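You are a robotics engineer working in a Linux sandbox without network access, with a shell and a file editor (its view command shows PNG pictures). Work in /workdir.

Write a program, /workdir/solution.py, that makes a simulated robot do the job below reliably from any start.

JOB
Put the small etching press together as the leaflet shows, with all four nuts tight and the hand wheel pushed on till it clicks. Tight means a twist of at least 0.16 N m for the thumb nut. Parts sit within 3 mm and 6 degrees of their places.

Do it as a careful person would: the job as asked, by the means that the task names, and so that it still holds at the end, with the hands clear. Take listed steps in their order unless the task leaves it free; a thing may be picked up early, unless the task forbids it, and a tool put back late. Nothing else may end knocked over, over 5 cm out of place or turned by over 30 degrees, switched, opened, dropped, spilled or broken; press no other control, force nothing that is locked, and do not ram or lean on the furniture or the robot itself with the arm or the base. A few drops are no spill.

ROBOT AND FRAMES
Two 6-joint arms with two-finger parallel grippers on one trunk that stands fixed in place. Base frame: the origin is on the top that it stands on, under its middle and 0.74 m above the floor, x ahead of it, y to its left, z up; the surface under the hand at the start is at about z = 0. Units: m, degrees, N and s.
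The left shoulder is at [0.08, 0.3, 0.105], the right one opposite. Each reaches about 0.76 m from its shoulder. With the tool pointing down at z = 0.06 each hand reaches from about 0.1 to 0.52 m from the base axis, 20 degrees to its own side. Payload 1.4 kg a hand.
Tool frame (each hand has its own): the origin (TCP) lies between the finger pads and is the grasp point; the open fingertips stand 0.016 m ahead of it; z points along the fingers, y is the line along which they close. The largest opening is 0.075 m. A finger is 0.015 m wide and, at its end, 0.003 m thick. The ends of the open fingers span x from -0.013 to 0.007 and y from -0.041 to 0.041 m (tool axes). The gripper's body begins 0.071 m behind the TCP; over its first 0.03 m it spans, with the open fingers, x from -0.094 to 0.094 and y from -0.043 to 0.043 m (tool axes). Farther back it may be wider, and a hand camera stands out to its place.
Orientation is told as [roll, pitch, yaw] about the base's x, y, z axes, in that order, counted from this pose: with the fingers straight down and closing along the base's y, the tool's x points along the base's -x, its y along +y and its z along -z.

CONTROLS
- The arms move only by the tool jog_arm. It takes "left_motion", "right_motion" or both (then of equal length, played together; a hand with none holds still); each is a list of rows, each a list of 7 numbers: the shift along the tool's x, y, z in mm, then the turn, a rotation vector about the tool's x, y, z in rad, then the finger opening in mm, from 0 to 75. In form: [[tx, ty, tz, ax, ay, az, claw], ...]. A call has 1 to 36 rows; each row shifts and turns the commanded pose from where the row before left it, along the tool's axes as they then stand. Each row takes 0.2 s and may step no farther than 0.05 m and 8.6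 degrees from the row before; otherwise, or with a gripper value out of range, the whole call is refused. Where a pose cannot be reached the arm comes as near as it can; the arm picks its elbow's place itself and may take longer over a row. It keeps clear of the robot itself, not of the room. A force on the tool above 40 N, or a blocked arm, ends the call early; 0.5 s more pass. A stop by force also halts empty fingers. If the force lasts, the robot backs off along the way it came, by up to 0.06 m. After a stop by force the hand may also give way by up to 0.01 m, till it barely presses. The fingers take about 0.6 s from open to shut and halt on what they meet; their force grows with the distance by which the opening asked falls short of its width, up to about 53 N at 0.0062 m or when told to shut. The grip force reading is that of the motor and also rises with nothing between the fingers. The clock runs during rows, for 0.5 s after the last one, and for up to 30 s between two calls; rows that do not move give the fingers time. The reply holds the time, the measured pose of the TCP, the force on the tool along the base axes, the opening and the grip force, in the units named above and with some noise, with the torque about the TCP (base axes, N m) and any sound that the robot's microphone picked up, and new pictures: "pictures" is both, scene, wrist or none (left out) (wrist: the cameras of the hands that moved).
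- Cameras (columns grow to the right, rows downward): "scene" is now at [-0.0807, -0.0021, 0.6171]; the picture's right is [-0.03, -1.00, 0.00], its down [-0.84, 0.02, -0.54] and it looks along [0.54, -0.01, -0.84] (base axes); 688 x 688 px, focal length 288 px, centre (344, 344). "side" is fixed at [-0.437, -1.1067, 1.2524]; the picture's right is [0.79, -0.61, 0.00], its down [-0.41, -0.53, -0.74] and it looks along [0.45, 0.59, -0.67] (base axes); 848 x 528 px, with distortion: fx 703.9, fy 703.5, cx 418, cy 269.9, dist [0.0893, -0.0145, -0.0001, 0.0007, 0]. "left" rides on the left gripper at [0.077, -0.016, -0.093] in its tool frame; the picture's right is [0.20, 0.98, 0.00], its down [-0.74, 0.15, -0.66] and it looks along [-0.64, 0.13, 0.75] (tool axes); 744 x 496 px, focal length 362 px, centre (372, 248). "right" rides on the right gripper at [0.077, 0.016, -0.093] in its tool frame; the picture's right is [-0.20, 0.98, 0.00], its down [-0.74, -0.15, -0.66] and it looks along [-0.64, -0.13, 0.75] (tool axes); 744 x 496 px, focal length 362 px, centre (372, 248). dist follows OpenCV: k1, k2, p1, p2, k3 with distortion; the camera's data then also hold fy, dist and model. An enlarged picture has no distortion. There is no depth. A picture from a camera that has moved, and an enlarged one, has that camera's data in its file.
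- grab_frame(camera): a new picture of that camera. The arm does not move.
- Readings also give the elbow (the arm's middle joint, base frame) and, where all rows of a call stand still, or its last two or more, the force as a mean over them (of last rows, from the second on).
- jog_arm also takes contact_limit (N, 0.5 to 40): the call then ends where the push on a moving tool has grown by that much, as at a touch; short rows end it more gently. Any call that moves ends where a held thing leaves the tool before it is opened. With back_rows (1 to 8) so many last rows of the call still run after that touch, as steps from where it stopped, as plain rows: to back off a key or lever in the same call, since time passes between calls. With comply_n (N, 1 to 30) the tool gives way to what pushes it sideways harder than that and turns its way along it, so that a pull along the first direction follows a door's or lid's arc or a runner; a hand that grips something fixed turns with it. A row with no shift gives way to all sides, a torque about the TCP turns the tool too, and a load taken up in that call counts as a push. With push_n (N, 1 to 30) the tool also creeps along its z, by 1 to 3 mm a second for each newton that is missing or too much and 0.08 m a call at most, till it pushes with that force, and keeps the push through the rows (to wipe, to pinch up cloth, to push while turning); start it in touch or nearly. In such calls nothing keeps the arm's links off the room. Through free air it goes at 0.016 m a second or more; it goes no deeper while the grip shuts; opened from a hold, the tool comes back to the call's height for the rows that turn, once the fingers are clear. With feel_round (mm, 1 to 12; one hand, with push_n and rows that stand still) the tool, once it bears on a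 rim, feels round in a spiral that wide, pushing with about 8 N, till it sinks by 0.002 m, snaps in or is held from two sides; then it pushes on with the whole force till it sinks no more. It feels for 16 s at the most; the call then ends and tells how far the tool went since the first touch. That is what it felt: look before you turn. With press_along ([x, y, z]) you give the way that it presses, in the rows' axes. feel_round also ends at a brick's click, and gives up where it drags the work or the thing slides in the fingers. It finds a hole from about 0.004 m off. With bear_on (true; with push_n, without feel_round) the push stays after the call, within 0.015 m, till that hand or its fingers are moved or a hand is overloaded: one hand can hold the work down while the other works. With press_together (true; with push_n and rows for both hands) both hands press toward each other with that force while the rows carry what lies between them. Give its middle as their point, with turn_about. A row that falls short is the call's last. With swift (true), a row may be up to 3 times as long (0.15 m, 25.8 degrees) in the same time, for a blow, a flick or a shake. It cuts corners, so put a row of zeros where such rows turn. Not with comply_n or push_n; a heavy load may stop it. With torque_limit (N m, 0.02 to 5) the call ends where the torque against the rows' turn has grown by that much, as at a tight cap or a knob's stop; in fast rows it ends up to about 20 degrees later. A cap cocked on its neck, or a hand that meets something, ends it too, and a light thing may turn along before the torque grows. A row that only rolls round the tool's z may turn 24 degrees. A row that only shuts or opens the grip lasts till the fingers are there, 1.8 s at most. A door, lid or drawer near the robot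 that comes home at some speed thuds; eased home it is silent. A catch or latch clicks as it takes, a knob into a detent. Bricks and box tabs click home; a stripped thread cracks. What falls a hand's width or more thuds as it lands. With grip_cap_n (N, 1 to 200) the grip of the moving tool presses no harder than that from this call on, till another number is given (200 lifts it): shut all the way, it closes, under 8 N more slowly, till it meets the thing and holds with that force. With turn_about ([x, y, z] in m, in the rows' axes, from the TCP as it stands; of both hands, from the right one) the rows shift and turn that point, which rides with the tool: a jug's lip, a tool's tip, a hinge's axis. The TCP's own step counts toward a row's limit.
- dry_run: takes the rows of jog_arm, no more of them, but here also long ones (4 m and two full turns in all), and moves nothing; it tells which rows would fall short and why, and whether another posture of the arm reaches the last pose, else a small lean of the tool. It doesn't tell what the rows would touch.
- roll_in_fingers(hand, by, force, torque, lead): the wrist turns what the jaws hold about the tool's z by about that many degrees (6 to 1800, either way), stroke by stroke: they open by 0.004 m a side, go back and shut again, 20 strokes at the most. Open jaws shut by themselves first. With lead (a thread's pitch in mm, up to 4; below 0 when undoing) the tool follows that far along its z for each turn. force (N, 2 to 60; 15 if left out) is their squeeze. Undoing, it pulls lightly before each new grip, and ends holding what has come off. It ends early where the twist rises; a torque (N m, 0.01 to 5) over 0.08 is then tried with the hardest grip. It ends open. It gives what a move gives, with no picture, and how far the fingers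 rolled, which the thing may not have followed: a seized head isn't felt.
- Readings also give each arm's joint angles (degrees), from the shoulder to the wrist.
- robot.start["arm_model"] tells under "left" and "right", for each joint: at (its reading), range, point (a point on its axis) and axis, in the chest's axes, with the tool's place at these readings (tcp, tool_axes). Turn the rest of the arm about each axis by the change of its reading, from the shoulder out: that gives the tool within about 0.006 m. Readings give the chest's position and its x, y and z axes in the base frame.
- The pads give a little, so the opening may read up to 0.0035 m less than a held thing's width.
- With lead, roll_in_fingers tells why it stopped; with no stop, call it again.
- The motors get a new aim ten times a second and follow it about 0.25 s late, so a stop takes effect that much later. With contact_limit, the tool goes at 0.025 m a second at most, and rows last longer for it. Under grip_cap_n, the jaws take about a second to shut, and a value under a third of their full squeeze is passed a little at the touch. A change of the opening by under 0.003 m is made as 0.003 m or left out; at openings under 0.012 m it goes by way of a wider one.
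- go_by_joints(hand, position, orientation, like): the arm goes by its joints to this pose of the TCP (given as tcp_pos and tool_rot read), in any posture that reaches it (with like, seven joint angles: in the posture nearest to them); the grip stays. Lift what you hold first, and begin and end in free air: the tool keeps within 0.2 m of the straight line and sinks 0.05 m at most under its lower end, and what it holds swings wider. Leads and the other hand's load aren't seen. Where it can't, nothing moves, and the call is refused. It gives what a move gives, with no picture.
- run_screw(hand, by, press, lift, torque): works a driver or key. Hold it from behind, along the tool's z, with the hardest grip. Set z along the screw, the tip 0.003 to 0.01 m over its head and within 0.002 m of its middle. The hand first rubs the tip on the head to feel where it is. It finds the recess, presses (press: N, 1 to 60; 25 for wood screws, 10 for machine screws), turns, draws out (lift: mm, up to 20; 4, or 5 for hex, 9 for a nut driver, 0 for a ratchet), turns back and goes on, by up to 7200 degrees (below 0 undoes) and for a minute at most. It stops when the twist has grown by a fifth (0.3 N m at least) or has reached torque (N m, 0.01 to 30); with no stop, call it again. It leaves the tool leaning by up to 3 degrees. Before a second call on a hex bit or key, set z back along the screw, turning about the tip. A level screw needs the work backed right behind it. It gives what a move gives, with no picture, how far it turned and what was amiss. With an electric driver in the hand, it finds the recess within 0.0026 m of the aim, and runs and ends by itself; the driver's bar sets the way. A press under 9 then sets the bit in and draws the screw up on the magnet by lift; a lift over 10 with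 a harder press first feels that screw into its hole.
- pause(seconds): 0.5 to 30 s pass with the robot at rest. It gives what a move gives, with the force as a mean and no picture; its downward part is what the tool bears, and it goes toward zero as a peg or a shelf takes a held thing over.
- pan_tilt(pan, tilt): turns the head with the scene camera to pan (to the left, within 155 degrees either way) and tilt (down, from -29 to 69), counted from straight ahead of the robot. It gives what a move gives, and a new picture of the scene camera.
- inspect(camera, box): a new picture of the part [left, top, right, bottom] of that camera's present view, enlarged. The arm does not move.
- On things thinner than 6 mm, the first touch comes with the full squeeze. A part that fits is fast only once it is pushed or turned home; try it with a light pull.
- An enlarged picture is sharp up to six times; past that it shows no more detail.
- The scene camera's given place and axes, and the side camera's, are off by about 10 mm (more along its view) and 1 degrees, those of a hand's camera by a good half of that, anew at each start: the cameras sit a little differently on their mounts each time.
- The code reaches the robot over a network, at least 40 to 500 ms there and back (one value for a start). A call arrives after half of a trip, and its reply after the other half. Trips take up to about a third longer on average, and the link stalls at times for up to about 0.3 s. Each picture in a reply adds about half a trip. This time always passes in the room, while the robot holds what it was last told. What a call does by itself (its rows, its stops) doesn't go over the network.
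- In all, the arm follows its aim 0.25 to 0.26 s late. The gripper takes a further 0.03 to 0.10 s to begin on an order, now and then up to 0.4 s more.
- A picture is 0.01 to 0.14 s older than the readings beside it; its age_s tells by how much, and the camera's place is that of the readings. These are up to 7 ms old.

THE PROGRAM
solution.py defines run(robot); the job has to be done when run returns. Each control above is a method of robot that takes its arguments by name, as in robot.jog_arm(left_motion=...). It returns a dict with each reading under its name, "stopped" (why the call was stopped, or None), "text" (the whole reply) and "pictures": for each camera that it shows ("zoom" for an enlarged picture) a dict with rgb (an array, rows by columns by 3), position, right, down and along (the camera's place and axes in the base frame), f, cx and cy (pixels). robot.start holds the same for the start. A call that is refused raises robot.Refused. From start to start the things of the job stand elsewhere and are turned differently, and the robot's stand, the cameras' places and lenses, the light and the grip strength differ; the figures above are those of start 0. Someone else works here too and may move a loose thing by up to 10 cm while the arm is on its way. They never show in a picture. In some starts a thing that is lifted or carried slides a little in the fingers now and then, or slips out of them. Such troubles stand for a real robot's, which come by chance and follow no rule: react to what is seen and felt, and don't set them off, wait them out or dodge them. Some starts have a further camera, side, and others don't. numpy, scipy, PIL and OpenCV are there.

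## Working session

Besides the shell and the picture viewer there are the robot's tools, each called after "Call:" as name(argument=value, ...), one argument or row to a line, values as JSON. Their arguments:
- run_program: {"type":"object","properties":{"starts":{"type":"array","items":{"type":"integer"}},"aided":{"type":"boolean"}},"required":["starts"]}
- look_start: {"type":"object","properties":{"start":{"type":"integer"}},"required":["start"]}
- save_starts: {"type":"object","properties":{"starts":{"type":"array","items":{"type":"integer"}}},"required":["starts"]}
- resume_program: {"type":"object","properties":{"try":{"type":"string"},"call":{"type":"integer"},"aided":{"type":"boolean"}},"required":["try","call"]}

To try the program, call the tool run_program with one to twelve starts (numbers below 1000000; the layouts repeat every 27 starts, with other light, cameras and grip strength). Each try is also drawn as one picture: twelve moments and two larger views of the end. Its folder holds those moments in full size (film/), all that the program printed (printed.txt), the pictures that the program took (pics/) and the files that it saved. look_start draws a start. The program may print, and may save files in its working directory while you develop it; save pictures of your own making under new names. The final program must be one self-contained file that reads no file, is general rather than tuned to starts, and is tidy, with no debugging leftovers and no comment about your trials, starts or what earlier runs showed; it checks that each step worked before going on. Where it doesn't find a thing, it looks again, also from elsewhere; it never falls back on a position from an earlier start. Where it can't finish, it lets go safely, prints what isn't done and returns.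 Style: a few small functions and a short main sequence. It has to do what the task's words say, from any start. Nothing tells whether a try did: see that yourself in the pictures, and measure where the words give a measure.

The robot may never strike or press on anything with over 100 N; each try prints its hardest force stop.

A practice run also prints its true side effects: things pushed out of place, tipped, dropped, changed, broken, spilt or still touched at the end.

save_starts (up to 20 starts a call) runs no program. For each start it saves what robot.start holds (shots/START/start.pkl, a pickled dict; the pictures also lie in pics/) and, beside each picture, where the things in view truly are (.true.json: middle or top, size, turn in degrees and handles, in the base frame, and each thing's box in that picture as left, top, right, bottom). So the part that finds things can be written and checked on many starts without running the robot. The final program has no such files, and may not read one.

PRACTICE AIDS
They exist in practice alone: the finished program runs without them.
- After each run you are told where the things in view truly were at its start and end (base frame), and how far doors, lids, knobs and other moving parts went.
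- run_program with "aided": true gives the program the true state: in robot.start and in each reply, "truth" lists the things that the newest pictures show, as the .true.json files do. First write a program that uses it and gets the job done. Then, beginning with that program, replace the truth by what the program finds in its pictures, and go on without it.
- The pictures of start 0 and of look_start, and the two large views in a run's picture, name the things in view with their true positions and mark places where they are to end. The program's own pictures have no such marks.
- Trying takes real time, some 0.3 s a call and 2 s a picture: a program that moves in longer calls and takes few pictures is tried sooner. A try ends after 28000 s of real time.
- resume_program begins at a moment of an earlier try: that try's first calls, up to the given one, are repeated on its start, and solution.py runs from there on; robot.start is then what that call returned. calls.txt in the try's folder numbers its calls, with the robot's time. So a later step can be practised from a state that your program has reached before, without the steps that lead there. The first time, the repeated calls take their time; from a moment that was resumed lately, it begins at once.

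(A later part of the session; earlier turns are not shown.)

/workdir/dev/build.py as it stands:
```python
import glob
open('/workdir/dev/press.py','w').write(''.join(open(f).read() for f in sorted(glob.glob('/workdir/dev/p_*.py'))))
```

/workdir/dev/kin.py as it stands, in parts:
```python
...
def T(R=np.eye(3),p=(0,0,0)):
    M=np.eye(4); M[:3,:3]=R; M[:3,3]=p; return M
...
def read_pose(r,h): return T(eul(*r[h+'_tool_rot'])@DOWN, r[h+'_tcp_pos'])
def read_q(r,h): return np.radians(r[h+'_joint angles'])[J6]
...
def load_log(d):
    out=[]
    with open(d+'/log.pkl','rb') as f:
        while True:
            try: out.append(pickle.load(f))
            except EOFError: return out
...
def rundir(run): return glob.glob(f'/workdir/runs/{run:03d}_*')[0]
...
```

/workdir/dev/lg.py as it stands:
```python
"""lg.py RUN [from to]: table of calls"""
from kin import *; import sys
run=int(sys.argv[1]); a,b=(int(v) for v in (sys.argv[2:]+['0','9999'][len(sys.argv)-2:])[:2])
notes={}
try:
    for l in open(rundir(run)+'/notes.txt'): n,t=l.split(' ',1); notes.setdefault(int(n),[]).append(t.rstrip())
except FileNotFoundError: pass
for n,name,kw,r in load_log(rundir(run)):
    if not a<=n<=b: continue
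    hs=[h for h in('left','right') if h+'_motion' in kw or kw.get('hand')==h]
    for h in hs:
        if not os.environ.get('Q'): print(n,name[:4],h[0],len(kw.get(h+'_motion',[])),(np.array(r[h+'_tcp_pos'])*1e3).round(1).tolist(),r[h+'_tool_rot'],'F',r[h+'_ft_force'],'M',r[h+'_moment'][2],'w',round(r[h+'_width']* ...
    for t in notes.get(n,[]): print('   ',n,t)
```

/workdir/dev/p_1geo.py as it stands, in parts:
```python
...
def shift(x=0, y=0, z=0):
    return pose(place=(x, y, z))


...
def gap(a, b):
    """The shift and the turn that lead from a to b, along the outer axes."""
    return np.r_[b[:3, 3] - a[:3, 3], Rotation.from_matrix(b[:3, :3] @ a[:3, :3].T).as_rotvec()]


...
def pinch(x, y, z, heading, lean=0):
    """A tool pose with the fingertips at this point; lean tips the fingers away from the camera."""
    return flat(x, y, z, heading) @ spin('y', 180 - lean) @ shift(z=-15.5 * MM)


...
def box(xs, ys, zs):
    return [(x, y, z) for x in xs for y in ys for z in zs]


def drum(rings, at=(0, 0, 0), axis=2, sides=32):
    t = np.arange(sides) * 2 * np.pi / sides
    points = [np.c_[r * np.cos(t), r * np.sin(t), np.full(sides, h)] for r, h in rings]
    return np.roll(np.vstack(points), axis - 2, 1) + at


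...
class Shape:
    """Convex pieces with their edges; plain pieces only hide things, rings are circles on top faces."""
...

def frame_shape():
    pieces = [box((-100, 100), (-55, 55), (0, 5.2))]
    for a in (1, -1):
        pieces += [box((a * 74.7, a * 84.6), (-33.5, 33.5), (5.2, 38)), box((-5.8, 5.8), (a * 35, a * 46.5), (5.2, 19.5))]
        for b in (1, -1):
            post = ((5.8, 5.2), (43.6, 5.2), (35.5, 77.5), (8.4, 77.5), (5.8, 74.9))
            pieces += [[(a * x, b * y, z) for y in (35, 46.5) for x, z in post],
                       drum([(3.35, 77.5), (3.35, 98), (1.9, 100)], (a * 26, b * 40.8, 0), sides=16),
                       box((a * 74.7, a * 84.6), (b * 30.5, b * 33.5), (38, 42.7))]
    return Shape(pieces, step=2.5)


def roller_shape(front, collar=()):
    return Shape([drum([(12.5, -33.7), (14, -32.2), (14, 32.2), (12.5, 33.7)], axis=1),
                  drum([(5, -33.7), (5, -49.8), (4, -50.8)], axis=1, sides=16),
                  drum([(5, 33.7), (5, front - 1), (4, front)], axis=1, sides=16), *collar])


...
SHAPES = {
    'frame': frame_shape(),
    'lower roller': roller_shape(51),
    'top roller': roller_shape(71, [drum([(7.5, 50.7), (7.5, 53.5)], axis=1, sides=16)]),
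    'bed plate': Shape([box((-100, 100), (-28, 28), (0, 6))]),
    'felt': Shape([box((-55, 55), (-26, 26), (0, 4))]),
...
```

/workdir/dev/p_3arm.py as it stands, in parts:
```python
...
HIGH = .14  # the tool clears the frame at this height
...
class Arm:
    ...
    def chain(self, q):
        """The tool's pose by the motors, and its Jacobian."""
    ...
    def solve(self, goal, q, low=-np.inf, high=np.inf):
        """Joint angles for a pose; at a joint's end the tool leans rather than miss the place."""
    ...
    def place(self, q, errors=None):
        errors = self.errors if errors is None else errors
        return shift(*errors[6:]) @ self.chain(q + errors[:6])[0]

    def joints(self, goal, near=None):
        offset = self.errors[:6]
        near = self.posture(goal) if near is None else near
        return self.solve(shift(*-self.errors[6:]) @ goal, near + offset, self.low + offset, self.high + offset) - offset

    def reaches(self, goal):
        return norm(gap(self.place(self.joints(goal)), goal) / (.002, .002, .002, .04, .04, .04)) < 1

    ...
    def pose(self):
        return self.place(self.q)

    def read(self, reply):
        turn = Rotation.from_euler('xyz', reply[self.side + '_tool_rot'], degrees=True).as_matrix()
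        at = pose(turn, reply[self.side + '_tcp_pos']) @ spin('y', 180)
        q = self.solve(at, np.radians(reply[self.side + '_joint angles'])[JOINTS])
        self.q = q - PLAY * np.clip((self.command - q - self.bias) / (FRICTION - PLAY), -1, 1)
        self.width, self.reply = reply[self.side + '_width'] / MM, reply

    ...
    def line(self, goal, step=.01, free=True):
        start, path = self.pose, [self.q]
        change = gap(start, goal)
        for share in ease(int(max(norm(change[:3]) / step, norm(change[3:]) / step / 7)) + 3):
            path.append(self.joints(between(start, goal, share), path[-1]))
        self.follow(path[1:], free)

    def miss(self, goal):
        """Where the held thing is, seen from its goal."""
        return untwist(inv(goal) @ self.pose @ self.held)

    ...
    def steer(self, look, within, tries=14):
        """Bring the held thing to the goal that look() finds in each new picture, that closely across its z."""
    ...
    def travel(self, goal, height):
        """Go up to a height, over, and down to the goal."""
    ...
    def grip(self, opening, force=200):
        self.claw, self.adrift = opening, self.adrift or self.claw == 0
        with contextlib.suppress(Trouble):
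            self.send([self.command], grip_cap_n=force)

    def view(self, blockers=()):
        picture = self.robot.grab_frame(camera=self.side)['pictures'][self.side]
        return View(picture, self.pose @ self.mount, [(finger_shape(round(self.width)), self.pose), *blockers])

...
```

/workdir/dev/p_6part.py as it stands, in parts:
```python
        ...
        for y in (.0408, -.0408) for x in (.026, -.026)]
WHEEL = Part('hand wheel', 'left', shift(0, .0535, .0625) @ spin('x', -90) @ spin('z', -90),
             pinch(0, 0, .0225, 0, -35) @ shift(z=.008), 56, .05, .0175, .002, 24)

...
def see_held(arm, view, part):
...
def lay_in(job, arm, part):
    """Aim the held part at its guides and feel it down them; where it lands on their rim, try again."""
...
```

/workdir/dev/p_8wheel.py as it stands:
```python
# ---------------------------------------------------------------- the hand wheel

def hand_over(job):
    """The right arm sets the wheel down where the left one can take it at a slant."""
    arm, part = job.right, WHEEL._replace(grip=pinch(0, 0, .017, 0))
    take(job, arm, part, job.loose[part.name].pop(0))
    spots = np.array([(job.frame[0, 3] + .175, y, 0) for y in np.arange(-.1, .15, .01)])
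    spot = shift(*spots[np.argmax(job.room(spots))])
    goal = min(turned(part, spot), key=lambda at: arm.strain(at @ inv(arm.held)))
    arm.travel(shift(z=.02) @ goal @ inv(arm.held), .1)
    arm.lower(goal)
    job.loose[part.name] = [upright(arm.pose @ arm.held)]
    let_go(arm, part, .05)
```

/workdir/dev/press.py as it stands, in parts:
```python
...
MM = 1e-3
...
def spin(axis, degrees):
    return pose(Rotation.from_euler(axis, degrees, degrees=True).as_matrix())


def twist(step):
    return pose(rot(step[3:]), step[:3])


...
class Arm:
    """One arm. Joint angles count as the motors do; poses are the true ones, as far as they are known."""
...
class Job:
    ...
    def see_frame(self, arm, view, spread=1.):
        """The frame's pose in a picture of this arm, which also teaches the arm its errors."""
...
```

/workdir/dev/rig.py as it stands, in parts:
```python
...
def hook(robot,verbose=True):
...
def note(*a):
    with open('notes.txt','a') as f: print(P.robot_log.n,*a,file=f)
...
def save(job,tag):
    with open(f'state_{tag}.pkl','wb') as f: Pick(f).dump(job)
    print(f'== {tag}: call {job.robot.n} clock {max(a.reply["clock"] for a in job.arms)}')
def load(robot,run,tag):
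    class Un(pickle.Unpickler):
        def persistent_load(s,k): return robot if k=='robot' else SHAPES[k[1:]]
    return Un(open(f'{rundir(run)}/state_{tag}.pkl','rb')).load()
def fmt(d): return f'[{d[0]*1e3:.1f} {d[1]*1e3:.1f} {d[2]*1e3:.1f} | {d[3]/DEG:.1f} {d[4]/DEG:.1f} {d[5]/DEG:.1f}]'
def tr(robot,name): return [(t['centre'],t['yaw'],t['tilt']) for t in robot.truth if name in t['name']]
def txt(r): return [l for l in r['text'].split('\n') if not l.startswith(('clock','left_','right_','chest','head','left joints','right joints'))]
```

```bash
cd /workdir/dev; cat > w4.py <<'E'
from rig import *; from kin import read_pose, read_q
def series(run,h,cmd0=None):
    L=load_log(rundir(run)); st=pickle.load(open('/workdir/shots/3/start.pkl','rb'))
    class R: start=st
    a=Arm(R,h); C=cmd0; out=[]
    for n,name,kw,r in L[1:]:
        if name=='go_by_joints' and kw['hand']==h: C=pose(Rotation.from_euler('xyz',kw['orientation'],degrees=True).as_matrix(),kw['position'])@spin('y',180)
        elif name=='jog_arm' and h+'_motion' in kw and C is not None:
            for row in kw[h+'_motion']: C=C@twist(np.r_[np.array(row[:3])*MM,row[3:6]])
            if r['stopped'] or 'out of reach' in r['text']: C=None; continue
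            q=a.solve(read_pose(r,h),read_q(r,h)); c=a.solve(C,q); J=a.chain(q)[1]
            out.append((n,c-q,J.T@np.r_[r[h+'_ft_force'],r[h+'_moment']]))
    return out
for run,h,tag in ((23,'left',(15,'p5')),(23,'right',(15,'p5'))):
    job=load(None,*tag); arm=getattr(job,h); S=series(run,h,arm.chain(arm.command)[0])
    D=np.array([s[1] for s in S]); T=np.array([s[2] for s in S])
    for j in range(6):
        k,b=np.polyfit(D[:,j],T[:,j],1); print(h,j,'K',round(-k,1),'off',round(b,2),'res',round(np.std(T[:,j]-k*D[:,j]-b),2),'range',np.degrees([D[:,j].min(),D[:,j].max()]).round(1))
st=pickle.load(open('/workdir/shots/3/start.pkl','rb'))
for h in('left','right'):
    S=series(10,h,read_pose(st,h)); S=[s for s in S if s[0]<60]
    if len(S)<5: continue
    D=np.array([s[1] for s in S]); T=np.array([s[2] for s in S])
    for j in range(6):
        k,b=np.polyfit(D[:,j],T[:,j],1); print(h,j,'K',round(-k,1),'off',round(b,2),'res',round(np.std(T[:,j]-k*D[:,j]-b),2),'range',np.degrees([D[:,j].min(),D[:,j].max()]).round(1))
E
python3 w4.py; python3 lg.py 10 1 62 | grep -v 'follow miss' | cut -c1-200 | head -80
```

```text
left 0 K 17.6 off -0.27 res 0.48 range [-1.4  1. ]
left 1 K 8.4 off 0.03 res 0.67 range [-2.8  1.7]
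left 2 K 89.9 off 0.27 res 0.63 range [-1.9  1.3]
left 3 K 30.9 off -0.34 res 0.67 range [-3.7  2.1]
left 4 K 0.6 off 0.09 res 0.23 range [-3.1  1.2]
left 5 K -0.8 off 0.01 res 0.12 range [-2.4  1.1]
right 0 K 32.0 off 0.02 res 0.18 range [-0.8  0.6]
right 1 K 22.4 off 0.05 res 1.02 range [-1.7  1.6]
right 2 K 31.3 off 0.02 res 1.33 range [-4.1  1.3]
right 3 K -7.6 off 0.29 res 1.03 range [-1.4  3.8]
right 4 K -1.0 off -0.02 res 0.13 range [-1.2  1.4]
right 5 K 10.1 off 0.01 res 0.06 range [-0.7  0.8]
right 0 K 59.5 off -0.01 res 0.36 range [-1.6  4.3]
right 1 K -2.7 off 1.09 res 1.72 range [-5.4  1.6]
right 2 K 94.4 off -0.87 res 1.73 range [-3.7  2.2]
right 3 K 3.6 off -0.82 res 1.87 range [-5.2 13.9]
right 4 K 11.3 off -0.03 res 0.19 range [-8.2  2.1]
right 5 K 7.5 off -0.12 res 0.17 range [-1.7 11.5]
1 jog_ l 2 [402.3, 290.6, 141.0] [-1.2, -1.3, 0.2] F [-11.0, 0.2, -4.3] M -0.01 w 75.1 0   
2 jog_ l 10 [250.7, 356.2, 151.0] [-0.3, 0.9, 15.0] F [5.9, 0.5, 3.4] M 0.07 w 75.1 0   
    3 match shape0 0.92 moved [3.2 0.3 5.4 | -0.0 -0.0 -0.1]
4 jog_ r 1 [402.7, -291.0, 141.0] [1.3, -0.6, -0.2] F [-8.7, 0.2, -3.2] M -0.01 w 75.1 0   
5 jog_ r 10 [252.3, -357.1, 150.2] [0.2, 0.9, -14.7] F [6.8, -0.5, 3.2] M -0.04 w 75.1 0   
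    6 match shape0 0.90 moved [-1.0 1.6 9.7 | 0.3 0.2 0.3]
7 jog_ r 1 [252.1, -358.2, 149.8] [0.3, 0.9, -14.8] F [4.8, 1.1, 2.6] M -0.08 w 45.0 0   
8 jog_ r 20 [307.8, 42.6, 141.2] [-2.6, -8.2, 73.0] F [-6.7, -11.0, -7.2] M -0.05 w 45.0 0   
9 jog_ r 2 [307.0, 45.9, 138.1] [-2.6, -7.8, 73.4] F [-7.1, -11.6, -6.3] M -0.05 w 45.0 0   
    10 match frame 0.82 moved [6.5 -6.1 4.8 | -1.1 -1.8 2.0]
11 jog_ r 6 [307.5, 39.9, 74.9] [-2.1, 0.8, 75.0] F [-0.2, -0.1, 3.4] M -0.08 w 45.0 0   
    12 match frame 0.73 moved [-1.4 2.1 -0.3 | 0.2 0.2 0.3]
13 jog_ r 4 [305.8, 38.2, 34.0] [-1.7, 1.3, 75.7] F [5.0, 7.1, 2.2] M -0.07 w 45.0 0   
14 jog_ r 1 [311.7, 43.4, 32.7] [-2.3, -0.4, 75.3] F [4.1, 4.9, -0.8] M 0.02 w 45.0 0   
15 jog_ r 1 [308.4, 43.0, 33.1] [-2.1, 0.0, 75.3] F [3.4, 3.9, -1.7] M 0.1 w 45.0 0   
16 jog_ r 1 [308.3, 39.1, 33.7] [-1.8, 0.7, 75.2] F [2.3, 3.3, -1.8] M -0.07 w 45.0 0   
17 jog_ r 1 [307.3, 39.4, 33.6] [-1.4, 0.7, 75.2] F [4.2, 7.3, 0.3] M -0.13 w 9.9 51   
18 jog_ r 1 [305.1, 40.1, 33.7] [-1.5, 0.2, 75.4] F [9.6, 11.8, -0.1] M 0.02 w 9.9 52   
19 jog_ r 1 [303.4, 40.0, 33.6] [-2.8, -2.7, 75.2] F [16.0, 11.3, 0.4] M 0.39 w 10.3 50   
20 jog_ r 1 [296.5, 40.1, 33.4] [-5.2, -3.6, 74.2] F [19.9, 8.3, -4.8] M 0.35 w 11.2 52   
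21 jog_ r 2 [273.7, 34.8, 31.8] [-5.2, -2.7, 72.3] F [20.6, 8.6, -6.6] M 0.27 w 11.0 51   
22 jog_ r 1 [241.5, 23.1, 29.3] [-3.1, 1.0, 74.0] F [19.1, 9.0, -3.5] M 0.1 w 10.4 52   
23 jog_ r 1 [212.9, 9.6, 28.8] [-0.8, 3.8, 76.2] F [15.7, 10.1, -5.2] M 0.65 w 10.1 50   
24 jog_ r 1 [197.0, 5.1, 33.0] [0.3, 3.8, 75.7] F [11.0, 12.3, -5.3] M 0.75 w 10.1 51   
25 jog_ r 1 [188.2, 2.9, 33.9] [0.3, 2.5, 75.1] F [11.1, 11.6, -5.5] M 0.8 w 10.1 51   
26 jog_ r 1 [179.1, 4.0, 32.4] [-0.3, 1.2, 73.5] F [11.4, 11.2, -6.1] M 0.79 w 10.1 51   
27 jog_ r 1 [163.9, 2.3, 31.9] [-0.6, 0.9, 72.7] F [10.5, 10.4, -7.4] M 0.62 w 10.1 51   
28 jog_ r 1 [149.8, -2.1, 32.9] [-0.6, 0.8, 73.0] F [9.8, 9.9, -8.0] M 0.44 w 10.1 51   
29 jog_ r 1 [135.1, -7.9, 33.7] [-0.6, 0.8, 73.8] F [7.5, 10.9, -8.5] M 0.42 w 10.1 51   
30 jog_ r 1 [132.9, -1.9, 35.1] [-0.6, -0.3, 69.8] F [3.0, -1.8, -11.1] M 0.81 w 10.1 51   
31 jog_ r 2 [139.5, 22.5, 41.2] [0.4, -2.4, 57.7] F [-1.5, -6.8, -15.1] M 0.64 w 10.3 51   
32 jog_ r 1 [148.7, 34.7, 38.6] [0.4, -2.2, 52.2] F [-1.9, -4.5, -13.3] M 0.68 w 10.1 51   
33 jog_ r 2 [161.1, 40.5, 37.9] [0.3, -2.7, 45.6] F [-4.8, -3.1, -11.2] M 0.99 w 10.1 51   
34 jog_ r 2 [173.0, 42.6, 35.4] [-0.6, -3.2, 37.8] F [-2.4, -1.9, -10.8] M 1.12 w 10.1 51   
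35 jog_ r 2 [184.5, 43.6, 31.9] [-1.8, -2.7, 29.4] F [-2.1, -2.6, -11.9] M 1.18 w 10.3 51   
36 jog_ r 1 [189.7, 42.2, 32.2] [-2.1, -2.0, 22.8] F [-1.0, -3.7, -11.5] M 1.28 w 10.4 51   
37 jog_ r 2 [197.5, 41.9, 33.4] [-2.6, -1.1, 14.6] F [0.3, -5.1, -10.8] M 1.28 w 10.8 50   
38 jog_ r 1 [203.5, 41.8, 33.6] [-2.6, -0.7, 7.7] F [-0.5, -5.0, -7.6] M 1.33 w 11.2 51   
39 jog_ r 2 [211.2, 41.4, 33.9] [-2.9, -0.7, -0.1] F [0.6, -4.8, -7.2] M 1.23 w 11.2 51   
40 jog_ r 2 [219.5, 42.0, 34.3] [-2.8, -0.4, -7.3] F [1.5, -1.5, -6.5] M 1.33 w 11.3 50   
41 jog_ r 2 [228.5, 42.7, 33.8] [-2.4, -0.2, -14.6] F [5.3, 2.9, -2.2] M 1.41 w 11.5 51   
42 jog_ r 2 [235.4, 42.4, 33.6] [-1.5, 0.1, -20.5] F [4.3, 6.7, 1.2] M 1.52 w 12.1 51   
43 jog_ r 2 [245.6, 39.8, 32.8] [-0.5, -0.3, -28.3] F [5.9, 7.9, 1.7] M 1.73 w 12.8 51   
44 jog_ r 2 [258.1, 33.3, 31.7] [-0.3, -1.0, -37.1] F [5.1, 6.4, 1.9] M 1.75 w 12.8 51   
45 jog_ r 1 [270.0, 25.3, 30.7] [0.0, -1.9, -44.9] F [6.8, 8.5, 0.3] M 1.83 w 12.4 51   
46 jog_ r 1 [278.9, 16.2, 30.2] [0.3, -2.9, -52.1] F [8.3, 5.3, 1.0] M 1.78 w 12.4 51   
47 jog_ r 1 [281.5, 12.9, 30.3] [0.4, -3.0, -54.3] F [8.9, 4.9, -0.7] M 1.65 w 11.5 51   
48 jog_ r 2 [280.0, 12.4, 29.8] [0.5, -3.2, -50.6] F [4.0, 1.0, -0.6] M 0.84 w 10.3 52   
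49 jog_ r 2 [279.9, 12.3, 29.7] [0.5, -3.3, -49.7] F [3.1, 1.7, -0.2] M 0.36 w 10.1 51   
50 jog_ r 1 [279.6, 12.4, 29.6] [0.5, -3.3, -49.4] F [0.0, 0.3, 0.9] M 0.02 w 40.0 0   
51 jog_ r 6 [281.7, 12.7, 130.6] [0.5, -2.4, -49.1] F [-4.4, -3.1, -4.3] M -0.09 w 40.0 0   
    52 match frame 0.76 moved [2.9 -9.7 0.9 | -0.8 0.6 -0.2]
53 jog_ r 1 [278.9, 10.1, 130.6] [-0.4, -2.6, -48.9] F [-0.7, 0.3, -0.1] M -0.01 w 45.0 0   
54 go_b r 0 [279.3, 9.5, 131.8] [-0.4, -2.5, -49.0] F [-5.3, -3.7, -3.8] M -0.1 w 45.0 0   
55 jog_ r 36 [166.1, -102.5, 144.3] [0.0, 2.2, 126.5] F [4.1, 5.5, 3.3] M -0.07 w 45.0 0   
56 jog_ r 2 [166.7, -103.4, 143.8] [0.0, 1.9, 130.1] F [2.6, 5.3, 3.4] M -0.09 w 45.0 0   
57 jog_ r 1 [165.6, -100.9, 140.5] [-0.3, 2.1, 131.1] F [0.8, 0.6, 2.9] M -0.04 w 45.0 0   
    58 match frame 0.79 moved [0.6 9.7 0.1 | 1.1 0.4 0.3]
59 jog_ r 6 [166.8, -92.8, 75.1] [0.0, 1.9, 131.3] F [0.6, -0.4, 2.3] M 0.02 w 45.0 0   
    60 match frame 0.77 moved [-1.2 0.8 -0.7 | 0.5 0.3 -0.2]
61 jog_ r 4 [165.2, -93.4, 35.7] [-0.4, 0.8, 130.8] F [-1.9, 0.2, 3.1] M 0.03 w 45.0 0   
62 jog_ r 1 [167.7, -89.5, 32.9] [-1.0, 0.3, 130.7] F [-3.2, -0.1, 3.1] M -0.06 w 44.8 0   
```

```bash
cd /workdir/dev; python3 - <<'E'
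import re
s=open('p_1geo.py').read()
a=s.index('def frame_shape'); b=s.index('def roller_shape')
s=s[:a]+'''def frame_shape():
    pieces = [box((-99.6, 99.6), (-54.4, 54.4), (1.4, 6.7))]
    for a in (1, -1):
        pieces += [box((a * 75.2, a * 84.9), (-33.5, 33.5), (6.7, 38.2)), box((-5.6, 5.6), (a * 35.1, a * 46.9), (6.7, 19.6))]
        for b in (1, -1):
            post = ((5.6, 6.7), (43.6, 6.7), (35.7, 77.6), (8.2, 77.6), (5.6, 74.9))
            pieces += [[(a * x, b * y, z) for y in (35.1, 46.9) for x, z in post],
                       drum([(3.2, 77.6), (3.2, 98), (1.8, 100)], (a * 26, b * 41, 0), sides=16),
                       box((a * 75.2, a * 84.9), (b * 30.8, b * 33.5), (38.2, 42.9))]
    return Shape(pieces, step=2.5)


'''+s[b:]
open('p_1geo.py','w').write(s)
s=open('p_6part.py').read()
s=s.replace('.0408','.041').replace("shift(0, .0535, .0625) @ spin('x', -90)","shift(0, .0535, .0605) @ spin('x', -90)").replace("56, .05, .0175, .002, 24)","56, .05, .0175, .005, 24)")
open('p_6part.py','w').write(s)
E
cat >> p_8wheel.py <<'E'
def press_together(job, rest, forces):
    """Both hands push along the shaft, each joint led as far as its softness asks; tells whether it clicked."""
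    rows = {}
    for arm, q, sign in zip(job.arms, rest, (-1, 1)):
        give = arm.chain(q + arm.errors[:6])[1][:3].T @ job.frame[:3, 1] * sign / STIFFNESS
        rows[arm.side + '_motion'], steps = arm.rows([q + give * force for force in forces])
        arm.command = steps[-1]
    reply = job.robot.jog_arm(**rows)
    for arm in job.arms:
        arm.read(reply)
    return reply


E
sed -i 's/^RUN_UP = .*/&\nSTIFFNESS = np.array([80, 80, 80, 12, 12, 6])  # N m per radian/' p_3arm.py; python3 build.py
cat > ../solution.py <<'E'
import sys; sys.path.insert(0,'/workdir/dev')
from rig import *
def rebuilt(job):
    old=job.built; job.built=copy.copy(SHAPES['frame']); job.built.planes=job.built.planes+old.planes[len(job.built.planes):]
def run(robot):
    robot=hook(robot); job=load(robot,23,'taken'); rebuilt(job)
    left,right=job.arms; part=WHEEL._replace(turns=1)
    lay_in(job,left,part); print(fmt(left.miss(left.frame@part.seat)),tr(robot,'wheel'),tr(robot,'press frame')); save(job,'on')
    right.grip(36); back=pinch(0,-.0505,.056,90,55)
    print('reach',right.reaches(right.frame@shift(y=-.03)@back),np.degrees(right.joints(right.frame@back)).round())
    right.travel(right.frame@shift(y=-.03)@back,HIGH)
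    goal=lambda gap: job.see_frame(right,right.view())@shift(y=-gap)@back
    right.held=np.eye(4)
    right.steer(lambda:goal(.008),3*MM,3); right.line(goal(-.002),.003,False); print(fmt(right.miss(goal(0)))); save(job,'back')
    rest=[a.q for a in job.arms]
    for f in range(4,40,4):
        r=press_together(job,rest,np.linspace(f-4,f,5)[1:])
        print(f,r['stopped'],txt(r),r['left_ft_force'],r['right_ft_force'])
        for a,q in zip(job.arms,rest):
            note(a.side,f,'c-q',np.degrees(a.command-a.q).round(1),'tau',(a.chain(a.q)[1].T@np.r_[r[a.side+'_ft_force'],r[a.side+'_moment']]).round(2),'dq',np.degrees(a.q-q).round(1),fmt(gap(a.place(q),a.pose)))
        v=left.view(); see_held(left,v,part); F=job.see_frame(left,v); print('  ',fmt(left.miss(F@part.seat)),tr(robot,'wheel')[0][0],tr(robot,'press frame')[0][:2])
        if r['stopped'] or 'click' in r['text']: print(list(r)); break
    r=press_together(job,rest,np.linspace(f,0,f+1)[1:]); print(txt(r)); save(job,'clicked')
    left.view()
E
```

```text
(no output)
```

Call:
resume_program(
  try="023_start3",
  call=388,
  aided=true,
)

```text
start 3: the program ran to its end; ended at 638 s after 62 calls; force stops 0; side effects: ep wheel is still touched; picture: runs/024_start3/film.png
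truly, at the start (base frame, m): press frame middle [0.38, 0.016, 0.05], turned -17.0 degrees; lower roller middle [0.324, 0.181, 0.019], turned -91.0 degrees; bed plate middle [0.445, 0.249, 0.016], turned -91.0 degrees; felt pad middle [0.295, -0.24, 0.015], turned -90.0 degrees; top roller middle [0.316, 0.256, 0.019], turned -91.0 degrees; bearing bar middle [0.375, -0.22, 0.016], turned -90.0 degrees; bearing bar middle [0.44, -0.22, 0.016], turned -90.0 degrees; thumb nut middle [0.239, -0.479, 0.007], turned 70.0 degrees; thumb nut middle [0.359, -0.416, 0.009], turned -20.0 degrees; thumb nut middle [0.226, -0.4, 0.007], turned -119.0 degrees; thumb nut middle [0.362, -0.301, 0.012], turned -78.0 degrees; hand wheel middle [0.3, -0.36, 0.02], turned -90.0 degrees; roller tray middle [0.37, 0.25, 0.007], turned -91.0 degrees; fittings tray middle [0.365, -0.28, 0.008], turned -90.0 degrees; yellow t-shirt middle [0.603, -0.421, 0.032], its own corners (two of the hem, then the upper outer ends) [[0.524, -0.425, 0.001], [0.596, -0.417, 0.001], [0.652, -0.519, 0.001], [0.548, -0.344, 0.001]], the middle of its top edge [0.687, -0.443, 0.005], 21% lying open; fern print tea towel middle [0.614, 0.422, 0.029], its own corners [[0.506, 0.454, 0.001], [0.582, 0.358, 0.001], [0.649, 0.361, 0.001], [0.599, 0.512, 0.001]], 22% lying open
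truly, at the end (base frame, m): press frame middle [0.195, -0.021, 0.05], turned -178.0 degrees; lower roller middle [0.194, -0.021, 0.025], turned -178.0 degrees; bed plate middle [0.193, -0.021, 0.042], turned -178.0 degrees; felt pad middle [0.191, -0.025, 0.047], turned -178.0 degrees; top roller middle [0.195, -0.012, 0.062], turned -178.0 degrees; bearing bar middle [0.193, 0.02, 0.078], turned -178.0 degrees; bearing bar middle [0.196, -0.062, 0.078], turned -177.0 degrees; thumb nut middle [0.239, -0.479, 0.007], turned 70.0 degrees; thumb nut middle [0.359, -0.416, 0.009], turned -20.0 degrees; thumb nut middle [0.226, -0.4, 0.007], turned -119.0 degrees; thumb nut middle [0.362, -0.301, 0.012], turned -78.0 degrees; hand wheel middle [0.193, 0.045, 0.062], turned -178.0 degrees; fittings tray middle [0.365, -0.28, 0.008], turned -90.0 degrees; roller tray middle [0.37, 0.25, 0.007], turned -91.0 degrees; press leaflet middle [0.62, 0.02, 0.133], turned -90.0 degrees
[-0.8 1.2 1.3 | 1.2 0.4 0.3] [([0.193, 0.046, 0.061], -178.0, 91)] [([0.194, -0.021, 0.05], -178.0, 0)]
== on: call 33 clock 592.4
reach True [ 38. -28. 151.  18.  49. -41.]
[5.8 -0.4 1.6 | 0.1 1.0 1.2]
== back: call 42 clock 609.1
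4 None [] [1.3, 0.0, 1.0] [-1.9, -2.1, 0.0]
   [-0.8 1.3 1.4 | 1.5 -0.6 0.6] [0.193, 0.046, 0.061] ([0.195, -0.021, 0.05], -178.0)
8 None [] [-0.3, 3.6, 0.2] [-3.0, -4.3, -0.3]
   [-0.6 1.2 1.4 | 1.4 -0.8 0.6] [0.193, 0.046, 0.061] ([0.195, -0.021, 0.05], -178.0)
12 None [] [1.1, 6.2, -0.6] [-3.3, -9.0, -1.3]
   [-0.3 1.2 1.4 | 1.3 -1.4 0.6] [0.193, 0.046, 0.061] ([0.195, -0.021, 0.05], -178.0)
16 None [] [0.6, 8.5, -0.9] [1.3, -14.1, -1.3]
   [-0.4 1.2 1.4 | 1.4 -1.0 0.6] [0.193, 0.046, 0.061] ([0.195, -0.021, 0.05], -178.0)
20 None [] [2.4, 12.1, -0.5] [1.8, -14.4, -0.1]
   [-0.4 1.3 1.3 | 1.3 -0.7 0.7] [0.193, 0.046, 0.061] ([0.195, -0.021, 0.05], -178.0)
24 None [] [1.5, 14.5, -0.8] [-0.7, -18.9, -1.4]
   [-0.3 1.2 1.3 | 1.3 -0.9 0.7] [0.193, 0.046, 0.061] ([0.195, -0.021, 0.05], -178.0)
28 None [] [-1.6, 17.1, -3.3] [-0.3, -23.3, -2.0]
   [-0.2 1.2 1.1 | 1.3 -0.6 0.7] [0.193, 0.046, 0.062] ([0.195, -0.021, 0.05], -178.0)
32 None [] [2.1, 19.8, -2.0] [-2.5, -25.6, -1.6]
   [0.1 1.3 1.0 | 1.2 -0.8 0.7] [0.193, 0.046, 0.062] ([0.195, -0.021, 0.05], -178.0)
36 None ['heard: snap'] [-0.3, 24.3, -3.7] [-0.9, -29.1, -3.7]
   [0.6 1.2 0.3 | 1.1 -0.3 0.6] [0.193, 0.045, 0.062] ([0.195, -0.021, 0.05], -178.0)
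[]
== clicked: call 61 clock 637.5
```

```bash
cd /workdir/dev; Q=1 python3 lg.py 24 0 70 | grep -E 'STEER|LOW|tau|match shape' | cut -c1-220; python3 - <<'E'
from kin import *
L=load_log(rundir(24))
for n,name,kw,r in L:
    if 'heard' in r.get('text',''): print({k:v for k,v in r.items() if k not in('text','truth') and not k.startswith(('left','right'))})
E
```

```text
    4 match shape1 0.85 moved [-3.7 -5.2 -4.6 | 0.4 0.2 0.2]
    4 STEER [1.1 2.4 5.3 | -0.5 -0.8 0.5]
    6 match shape1 0.87 moved [-1.1 -0.6 1.2 | -0.2 0.1 -0.3]
    6 STEER [0.1 1.5 1.6 | 0.4 -0.4 -0.2]
    8 match shape1 0.83 moved [0.5 -0.4 0.2 | 0.0 -0.1 0.2]
    8 STEER [-1.4 -1.5 6.1 | -0.2 0.4 0.4]
    10 match shape1 0.79 moved [-0.0 -0.1 0.4 | -0.0 -0.0 -0.1]
    10 STEER [1.2 0.4 1.3 | 0.3 0.3 0.1]
    12 match shape1 0.80 moved [-0.9 -0.1 0.1 | 0.0 0.0 -0.2]
    12 STEER [-0.8 -0.5 2.0 | 0.6 0.7 0.2]
    14 match shape1 0.81 moved [0.3 -0.2 -0.1 | 0.0 -0.1 0.1]
    14 STEER [-0.6 0.1 1.6 | 0.8 1.1 0.0]
    15 LOWER [-5.4 -3.4 17.9 | 0.9 1.8 1.2]
    16 LOWER [-10.9 -3.4 18.0 | 1.0 2.8 1.5]
    17 match shape1 0.76 moved [2.5 0.0 -0.3 | 0.1 -0.2 0.4]
    17 LOW hand wheel [-10.1 -5.3 18.1 | 0.8 1.0 1.7]
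    19 match shape1 0.86 moved [-0.5 0.8 -0.2 | -0.1 0.1 -0.1]
    19 STEER [8.5 -0.1 1.5 | -0.4 -0.9 -1.5]
    21 match shape1 0.82 moved [-2.9 -1.2 0.2 | 0.0 0.1 -0.4]
    21 STEER [-1.3 -0.5 -0.7 | 0.1 0.0 -0.1]
    23 match shape1 0.82 moved [2.8 1.5 0.2 | 0.0 -0.0 0.4]
    23 STEER [-1.0 -3.2 -1.3 | -0.3 -0.1 0.5]
    25 match shape1 0.84 moved [-1.0 -0.7 0.1 | -0.1 0.1 -0.3]
    25 STEER [-0.2 3.3 2.3 | 0.4 0.0 -0.4]
    27 match shape1 0.83 moved [-0.5 -0.1 -0.1 | -0.0 -0.0 0.1]
    27 STEER [-0.6 1.1 -0.4 | 0.3 -0.4 -0.2]
    29 match shape1 0.82 moved [-0.0 -0.2 -0.1 | 0.1 0.0 -0.1]
    29 STEER [0.4 -0.2 -1.3 | 0.1 -1.4 0.0]
    30 LOWER [-0.3 1.0 11.1 | 0.1 -0.4 -0.2]
    31 LOWER [0.1 1.1 1.9 | 0.4 -0.1 -0.4]
    32 LOWER [-0.8 1.8 0.9 | 1.2 0.7 0.2]
    33 match shape1 0.84 moved [0.8 0.0 -0.3 | 0.3 -0.0 0.0]
    33 LOW hand wheel [-0.8 1.2 1.3 | 1.2 0.4 0.3]
    37 match shape1 0.88 moved [0.9 0.4 1.1 | -0.1 0.2 -0.1]
    37 STEER [20.1 2.5 -14.8 | -0.9 0.8 1.4]
    39 match shape1 0.83 moved [-0.2 0.3 0.3 | -0.1 -0.0 0.2]
    39 STEER [-2.3 0.2 -0.6 | 0.5 -0.5 -0.9]
    40 match shape1 0.80 moved [0.1 -0.2 -0.4 | -0.5 -0.0 -0.0]
    42 match shape1 0.79 moved [-1.0 0.3 0.6 | 0.1 0.2 0.2]
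    43 left 4 c-q [ 0.2 -0.3 -0.1 -3.3 -1.7 -0.4] tau [-0.4  -0.19 -0.52 -0.21  0.24 -0.  ] dq [ 0.1  0.3 -0.4  0.5  0.6  0.3] [0.7 0.3 0.0 | 0.5 0.2 0.5]
    43 right 4 c-q [ 0.4 -0.1 -0.4 -2.1 -2.1  0. ] tau [ 0.18  0.17  0.83  0.59 -0.08  0.05] dq [ 0.1  0.  -0.1 -0.   0.4  0. ] [1.0 -0.3 -0.2 | -0.2 -0.2 -0.2]
    44 match shape1 0.82 moved [1.2 0.3 0.2 | 0.1 -0.1 0.2]
    45 left 8 c-q [ 0.7 -0.4 -0.8 -5.8 -2.8 -0.4] tau [-0.54  0.26  0.88  0.71  0.35  0.15] dq [ 0.   0.2 -0.4  0.4  0.5  0.3] [1.1 0.1 0.4 | 0.4 0.1 0.5]
    45 right 8 c-q [ 0.9 -0.2 -0.9 -4.  -3.5  0.2] tau [-0.01  0.39  1.61  1.1   0.12  0.16] dq [-0.   0.1 -0.  -0.3  0.3 -0.3] [1.6 0.2 -0.1 | -0.0 -0.5 -0.0]
    46 match shape1 0.81 moved [0.5 -0.3 0.5 | -0.1 -0.1 0.0]
    47 left 12 c-q [ 1.  -0.5 -1.3 -8.4 -4.1 -0.4] tau [-1.22  0.48  1.42  0.98  0.84  0.02] dq [ 0.   0.2 -0.4  0.2  0.5  0.3] [1.5 -0.2 0.7 | 0.3 0.0 0.5]
    47 right 12 c-q [ 1.3 -0.3 -1.4 -6.1 -5.1  0.4] tau [-0.45  0.66  2.73  1.72  0.38  0.05] dq [-0.   0.1 -0.  -0.3  0.2 -0.4] [1.8 0.5 0.2 | 0.1 -0.6 0.1]
    48 match shape1 0.84 moved [0.6 -0.2 0.3 | -0.0 -0.1 0.1]
    49 left 16 c-q [  1.4  -0.6  -2.  -11.   -5.2  -0.4] tau [-1.43  0.69  2.13  1.46  0.92  0.1 ] dq [-0.   0.2 -0.4  0.1  0.4  0.2] [1.9 -0.4 0.9 | 0.2 -0.1 0.4]
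    49 right 16 c-q [ 1.6 -0.3 -1.9 -8.1 -6.7  0.3] tau [-2.01  0.6   2.56  1.58  1.27 -0.26] dq [ 0.1  0.  -0.  -0.5  0.2 -0.4] [1.8 0.9 0.6 | 0.2 -0.8 0.2]
    50 match shape1 0.85 moved [0.4 -0.2 0.2 | -0.0 -0.1 -0.1]
    51 left 20 c-q [  1.8  -0.8  -2.5 -13.4  -6.2  -0.5] tau [-2.25  0.62  2.33  1.65  1.3  -0.02] dq [-0.1  0.4 -0.5 -0.1  0.3  0.3] [2.5 -1.2 1.4 | -0.0 -0.1 0.4]
    51 right 20 c-q [  2.   -0.4  -2.3 -10.1  -8.2   0.5] tau [-2.19  0.26  2.03  1.36  1.27 -0.29] dq [ 0.1  0.1 -0.1 -0.6  0.1 -0.5] [2.0 1.3 0.9 | 0.3 -0.9 0.3]
    52 match shape1 0.82 moved [0.6 -1.0 0.8 | -0.2 -0.0 0.1]
    53 left 24 c-q [  2.1  -0.8  -3.1 -16.   -7.5  -0.5] tau [-2.44  0.8   3.09  2.15  1.42  0.06] dq [-0.1  0.3 -0.5 -0.3  0.4  0.3] [3.0 -1.5 1.9 | -0.1 -0.3 0.5]
    53 right 24 c-q [  2.4  -0.5  -2.7 -12.2  -9.8   0.4] tau [-2.33  0.74  3.79  2.39  1.45 -0.18] dq [ 0.2  0.1 -0.1 -0.6  0.  -0.5] [1.7 1.8 1.3 | 0.4 -0.9 0.4]
    54 match shape1 0.85 moved [0.8 -0.3 0.5 | -0.1 -0.2 0.0]
    55 left 28 c-q [  2.4  -0.9  -3.7 -18.6  -8.7  -0.6] tau [-2.11  1.47  5.02  3.15  1.35  0.18] dq [-0.   0.3 -0.5 -0.4  0.4  0.3] [3.2 -2.0 2.3 | -0.2 -0.4 0.4]
    55 right 28 c-q [  2.8  -0.6  -3.1 -14.3 -11.3   0.6] tau [-3.01  0.96  4.65  2.9   1.86 -0.2 ] dq [ 0.1  0.1 -0.1 -0.6 -0.1 -0.6] [1.8 2.1 1.6 | 0.5 -0.9 0.5]
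    56 match shape1 0.85 moved [0.2 -0.5 0.3 | -0.1 -0.1 -0.0]
    57 left 32 c-q [  2.8  -1.   -4.2 -21.2  -9.7  -0.6] tau [-3.38  1.28  4.52  3.02  1.99  0.09] dq [-0.   0.3 -0.5 -0.6  0.3  0.3] [3.6 -2.6 3.1 | -0.4 -0.5 0.4]
    57 right 32 c-q [  3.3  -0.6  -3.7 -16.3 -12.9   0.5] tau [-2.97  0.97  5.35  3.43  1.82 -0.08] dq [ 0.2  0.  -0.1 -0.7 -0.1 -0.5] [1.7 2.3 1.8 | 0.6 -1.0 0.6]
    58 match shape1 0.84 moved [0.4 -0.6 0.7 | -0.1 -0.1 0.0]
    59 left 36 c-q [  3.1  -1.1  -4.8 -23.5 -10.8  -0.7] tau [-3.45  1.65  6.25  3.95  2.09  0.08] dq [-0.   0.3 -0.5 -1.   0.2  0.3] [4.2 -3.7 4.0 | -0.7 -0.7 0.4]
    59 right 36 c-q [  3.6  -0.7  -4.1 -18.4 -14.6   0.5] tau [-3.78  1.46  6.32  3.82  2.41 -0.17] dq [ 0.3  0.  -0.1 -0.8 -0.  -0.5] [1.7 2.7 2.2 | 0.6 -1.0 0.6]
    60 match shape1 0.85 moved [0.8 -0.3 0.2 | -0.0 -0.1 0.1]
{'stopped': None, 'clock': 628.8, 'chest position': [0.0, 0.0001, 0.1049], 'chest axes': [[1.0, 0.0, 0.0], [0.0, 1.0, 0.0], [0.0, 0.0, 1.0]], 'head pan, tilt': [-9.3, 49.5], 'heard': 'snap', 'pictures': {}}
```

```bash
cd /workdir; ls runs/021_start3 runs/022_start3; cat runs/021_start3/solution.py runs/022_start3/solution.py 2>/dev/null; cat runs/021_start3/printed.txt | cut -c1-250 | tail -30; cd dev; Q=1 python3 lg.py 23 45 230 | grep 'LOW hand'
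```

```text
runs/021_start3:
__pycache__
calls.txt
film
film.png
im
log.pkl
matches.pkl
notes.txt
pics
press.py
printed.txt
shapes
solution.py
state_s0.pkl
state_s1.pkl
state_s10.pkl
state_s11.pkl
state_s12.pkl
state_s13.pkl
state_s2.pkl
state_s3.pkl
state_s4.pkl
state_s5.pkl
state_s6.pkl
state_s7.pkl
state_s8.pkl
state_s9.pkl

runs/022_start3:
__pycache__
calls.txt
film
film.png
im
log.pkl
matches.pkl
notes.txt
pics
press.py
printed.txt
shapes
solution.py
state_stop.pkl
import sys; sys.path.insert(0,'/workdir/dev')
from rig import *
def run(robot):
    robot=hook(robot); job=load(robot,20,'down'); arm=job.right
    seat=shift(-.026,-.0408,.0875); nut=SHAPES['thumb nut']
    def hold(h,z=.006): return upright(arm.frame,arm.frame[2,3])@seat@pinch(0,0,z,h)
    def path(h0,h1,step=7.5):
        qs=[arm.q]
        for h in np.linspace(h0,h1,int(abs(h1-h0)/step)+2)[1:]: qs.append(arm.joints(hold(h),qs[-1]))
        return qs[1:]
    def look():
        view=arm.view(); F=job.see_frame(arm,view); view.blockers.append((job.built,F)); at=F@shift(z=.003)@seat
        seen,s=match(view,nut,at,freedom(at,at,(.5,.5,3),0)); return fmt(gap(F@seat,seen)),round(s,2),'tool',fmt(gap(F@seat,arm.pose@inv(pinch(0,0,0,0))))
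    def lag(): return np.degrees(arm.command-arm.q-arm.bias).round(1)
    arm.relax(); arm.grip(36); print(txt(arm.reply),lag()); arm.line(hold(0)); arm.reset(); print(look(),lag())
    H0,H1=150,-50; h=0
    for k in range(14):
        arm.follow(path(h,H0)); t=arm.reply['clock']; print(k,'back',look(),tr(robot,'nut')[-1],tr(robot,'press frame'),arm.reply['right_joint angles'][-1])
        arm.grip(0,15); w=arm.width,arm.reply['right_grasp_force']
        try: arm.follow(path(H0,H1),False)
        except Trouble as e: print(e)
        print('    fwd',w,round(arm.width,1),lag(),arm.reply['right_ft_force'],arm.reply['right_moment'],txt(arm.reply),arm.reply['right_joint angles'][-1]); h=H1
        arm.grip(36); print('    open',txt(arm.reply),lag(),round(arm.reply['clock']-t)); 
        if txt(arm.reply): arm.reset()
        save(job,f's{k}')
import sys; sys.path.insert(0,'/workdir/dev')
from rig import *
def run(robot):
    robot=hook(robot); job=load(robot,21,'s9'); arm=job.right
    seat=shift(-.026,-.0408,.0875); nut=SHAPES['thumb nut']
    def hold(h,z=.006): return upright(arm.frame,arm.frame[2,3])@seat@pinch(0,0,z,h)
    def path(h0,h1,step=7.5):
        qs=[arm.q]
        for h in np.linspace(h0,h1,int(abs(h1-h0)/step)+2)[1:]: qs.append(arm.joints(hold(h),qs[-1]))
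        return qs[1:]
    def look():
        view=arm.view(); F=job.see_frame(arm,view); view.blockers.append((job.built,F)); at=F@shift(z=.003)@seat
        seen,s=match(view,nut,at,freedom(at,at,(.5,.5,3),0)); return round(gap(F@seat,seen)[2]*1e3,1),'tool',fmt(gap(F@seat,arm.pose@inv(pinch(0,0,0,0))))
    def lag(): return np.degrees(arm.command-arm.q-arm.bias).round(1)
    arm.follow(path(-50,150)); print(look()); arm.approach(hold(150)); print(look(),tr(robot,'nut')[-1])
    arm.grip(0); print(arm.width)
    try: arm.follow(path(150,-50,2.5),False,torque_limit=.15)
    except Trouble as e: print(e)
    print(arm.reply['right_moment'],arm.reply['right_joint angles'],look(),tr(robot,'nut')[-1]); save(job,'stop')
    for k in range(16):
        arm.send([arm.command+np.eye(6)[5]*1.5*DEG]); r=arm.reply; arm.view()
        print(k,lag()[-1],r['right_joint angles'][-1],r['right_moment'][2],round(arm.width,1),txt(r),tr(robot,'nut')[-1][1],tr(robot,'press frame')[0][1])
== s6: call 41 clock 657.6
7 back ('[0.0 -0.0 2.4 | 0.0 0.0 0.0]', np.float64(0.95), 'tool', '[-1.5 0.2 4.7 | 0.8 -1.0 149.6]') ([0.17, -0.063, 0.097], -22.0, 0) [([0.195, -0.021, 0.05], -178.0, 0)] -78.5
    fwd (22.1, 13.8) 22.1 [ 1.2 -1.9  1.2  1.5 -1.6  4.1] [5.5, 1.7, 0.5] [0.17, -0.12, 0.08] [] 99.5
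    open [] [ 1.2 -1.9  1.2  1.4 -1.8  3. ] 11
== s7: call 46 clock 675.6
8 back ('[0.1 -0.0 1.9 | 0.0 0.0 0.0]', np.float64(0.97), 'tool', '[0.4 3.6 4.2 | 0.8 -1.1 150.1]') ([0.17, -0.063, 0.097], 140.0, 0) [([0.195, -0.021, 0.05], -178.0, 0)] -79.1
    fwd (21.4, 12.8) 21.2 [ 0.6 -1.5  0.8  1.7 -0.1  3.5] [5.2, 4.6, -0.1] [0.14, -0.02, 0.09] [] 100.3
    open [] [ 0.6 -1.5  0.8  1.8 -0.1  2.5] 10
== s8: call 51 clock 692.8
9 back ('[0.0 -0.0 1.4 | 0.0 0.0 0.0]', np.float64(0.98), 'tool', '[0.5 3.3 4.7 | 0.8 -1.4 150.7]') ([0.17, -0.063, 0.096], -64.0, 0) [([0.195, -0.021, 0.05], -178.0, 0)] -78.9
    fwd (22.0, 12.5) 21.8 [ 0.7 -1.8  1.2  1.7  0.3  4.1] [4.8, 4.0, -0.5] [0.13, -0.02, 0.08] [] 100.5
    open [] [ 0.8 -1.8  1.1  1.7  0.4  2.9] 11
== s9: call 56 clock 710.6
10 back ('[0.2 -0.2 0.8 | 0.0 0.0 0.0]', np.float64(0.95), 'tool', '[-0.5 2.5 5.3 | 0.6 -1.9 149.2]') ([0.17, -0.063, 0.095], 100.0, 0) [([0.195, -0.021, 0.05], -178.0, 0)] -78.0
    fwd (22.0, 13.2) 21.4 [ 1.1 -1.2  0.6  2.2  0.5  4.4] [4.7, 4.0, 1.5] [0.12, 0.01, 0.07] [] 99.4
    open [] [ 0.9 -1.1  0.5  1.9  0.5  2.4] 10
== s10: call 61 clock 727.6
11 back ('[0.2 -0.1 0.5 | 0.0 0.0 0.0]', np.float64(0.94), 'tool', '[0.9 5.2 6.3 | 0.6 -2.3 150.4]') ([0.17, -0.063, 0.095], -72.0, 0) [([0.195, -0.021, 0.05], -178.0, 0)] -79.6
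    fwd (22.1, 12.9) 17.6 [ 1.3 -1.2  1.2  0.8 -2.3  2.4] [6.7, 1.3, 2.0] [0.13, 0.01, 0.18] [] 101.2
    open [] [ 1.3 -1.2  1.2  0.8 -2.5  2.3] 11
== s11: call 66 clock 745.3
12 back ('[0.2 -0.1 0.4 | 0.0 0.0 0.0]', np.float64(0.93), 'tool', '[-0.5 7.5 5.5 | 0.6 -1.8 150.6]') ([0.17, -0.063, 0.095], -80.0, 0) [([0.195, -0.021, 0.05], -178.0, 0)] -79.4
    fwd (22.0, 13.2) 19.8 [ 1.3 -1.2  1.1  1.1 -1.7  3.5] [6.3, 3.0, 1.9] [0.11, 0.03, 0.12] [] 100.1
    open [] [ 1.4 -1.2  1.1  1.  -1.9  2.6] 10
== s12: call 71 clock 762.8
13 back ('[0.1 0.2 0.5 | 0.0 0.0 0.0]', np.float64(0.94), 'tool', '[0.8 5.9 7.1 | 0.5 -2.5 149.5]') ([0.17, -0.063, 0.095], -81.0, 0) [([0.195, -0.021, 0.05], -178.0, 0)] -78.5
the right arm was stopped (stopped in row 21 (right hand): the held thing left the tool; the commanded pose is now the measured one)
    fwd (22.1, 9.7) 0.0 [0. 0. 0. 0. 0. 0.] [-1.0, 1.0, -0.1] [-0.12, -0.03, -0.07] ['stopped in row 21 (right hand): the held thing left the tool; the commanded pose is now the measured one'] 37.5
    open [] [ 0.3  0.  -0.  -0.  -0.2  0.3] 9
== s13: call 76 clock 778.4
    62 LOW hand wheel [-4.5 0.6 1.3 | 0.7 0.4 0.1]
    77 LOW hand wheel [-4.2 -0.2 1.5 | 0.9 0.7 0.8]
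    88 LOW hand wheel [-4.4 0.1 1.4 | 0.9 0.7 0.9]
    111 LOW hand wheel [-4.8 0.6 1.3 | 0.9 1.3 0.5]
    140 LOW hand wheel [-4.8 6.1 18.1 | 2.2 1.0 0.7]
    157 LOW hand wheel [-7.2 -2.9 18.0 | 1.2 1.1 1.5]
    193 LOW hand wheel [-3.4 1.1 1.5 | 1.0 0.7 0.5]
    208 LOW hand wheel [-4.3 0.5 1.5 | 1.0 0.2 0.8]
    219 LOW hand wheel [-4.4 0.2 1.3 | 0.9 0.8 1.0]
    230 LOW hand wheel [-4.4 0.3 1.5 | 1.0 1.0 0.2]
```

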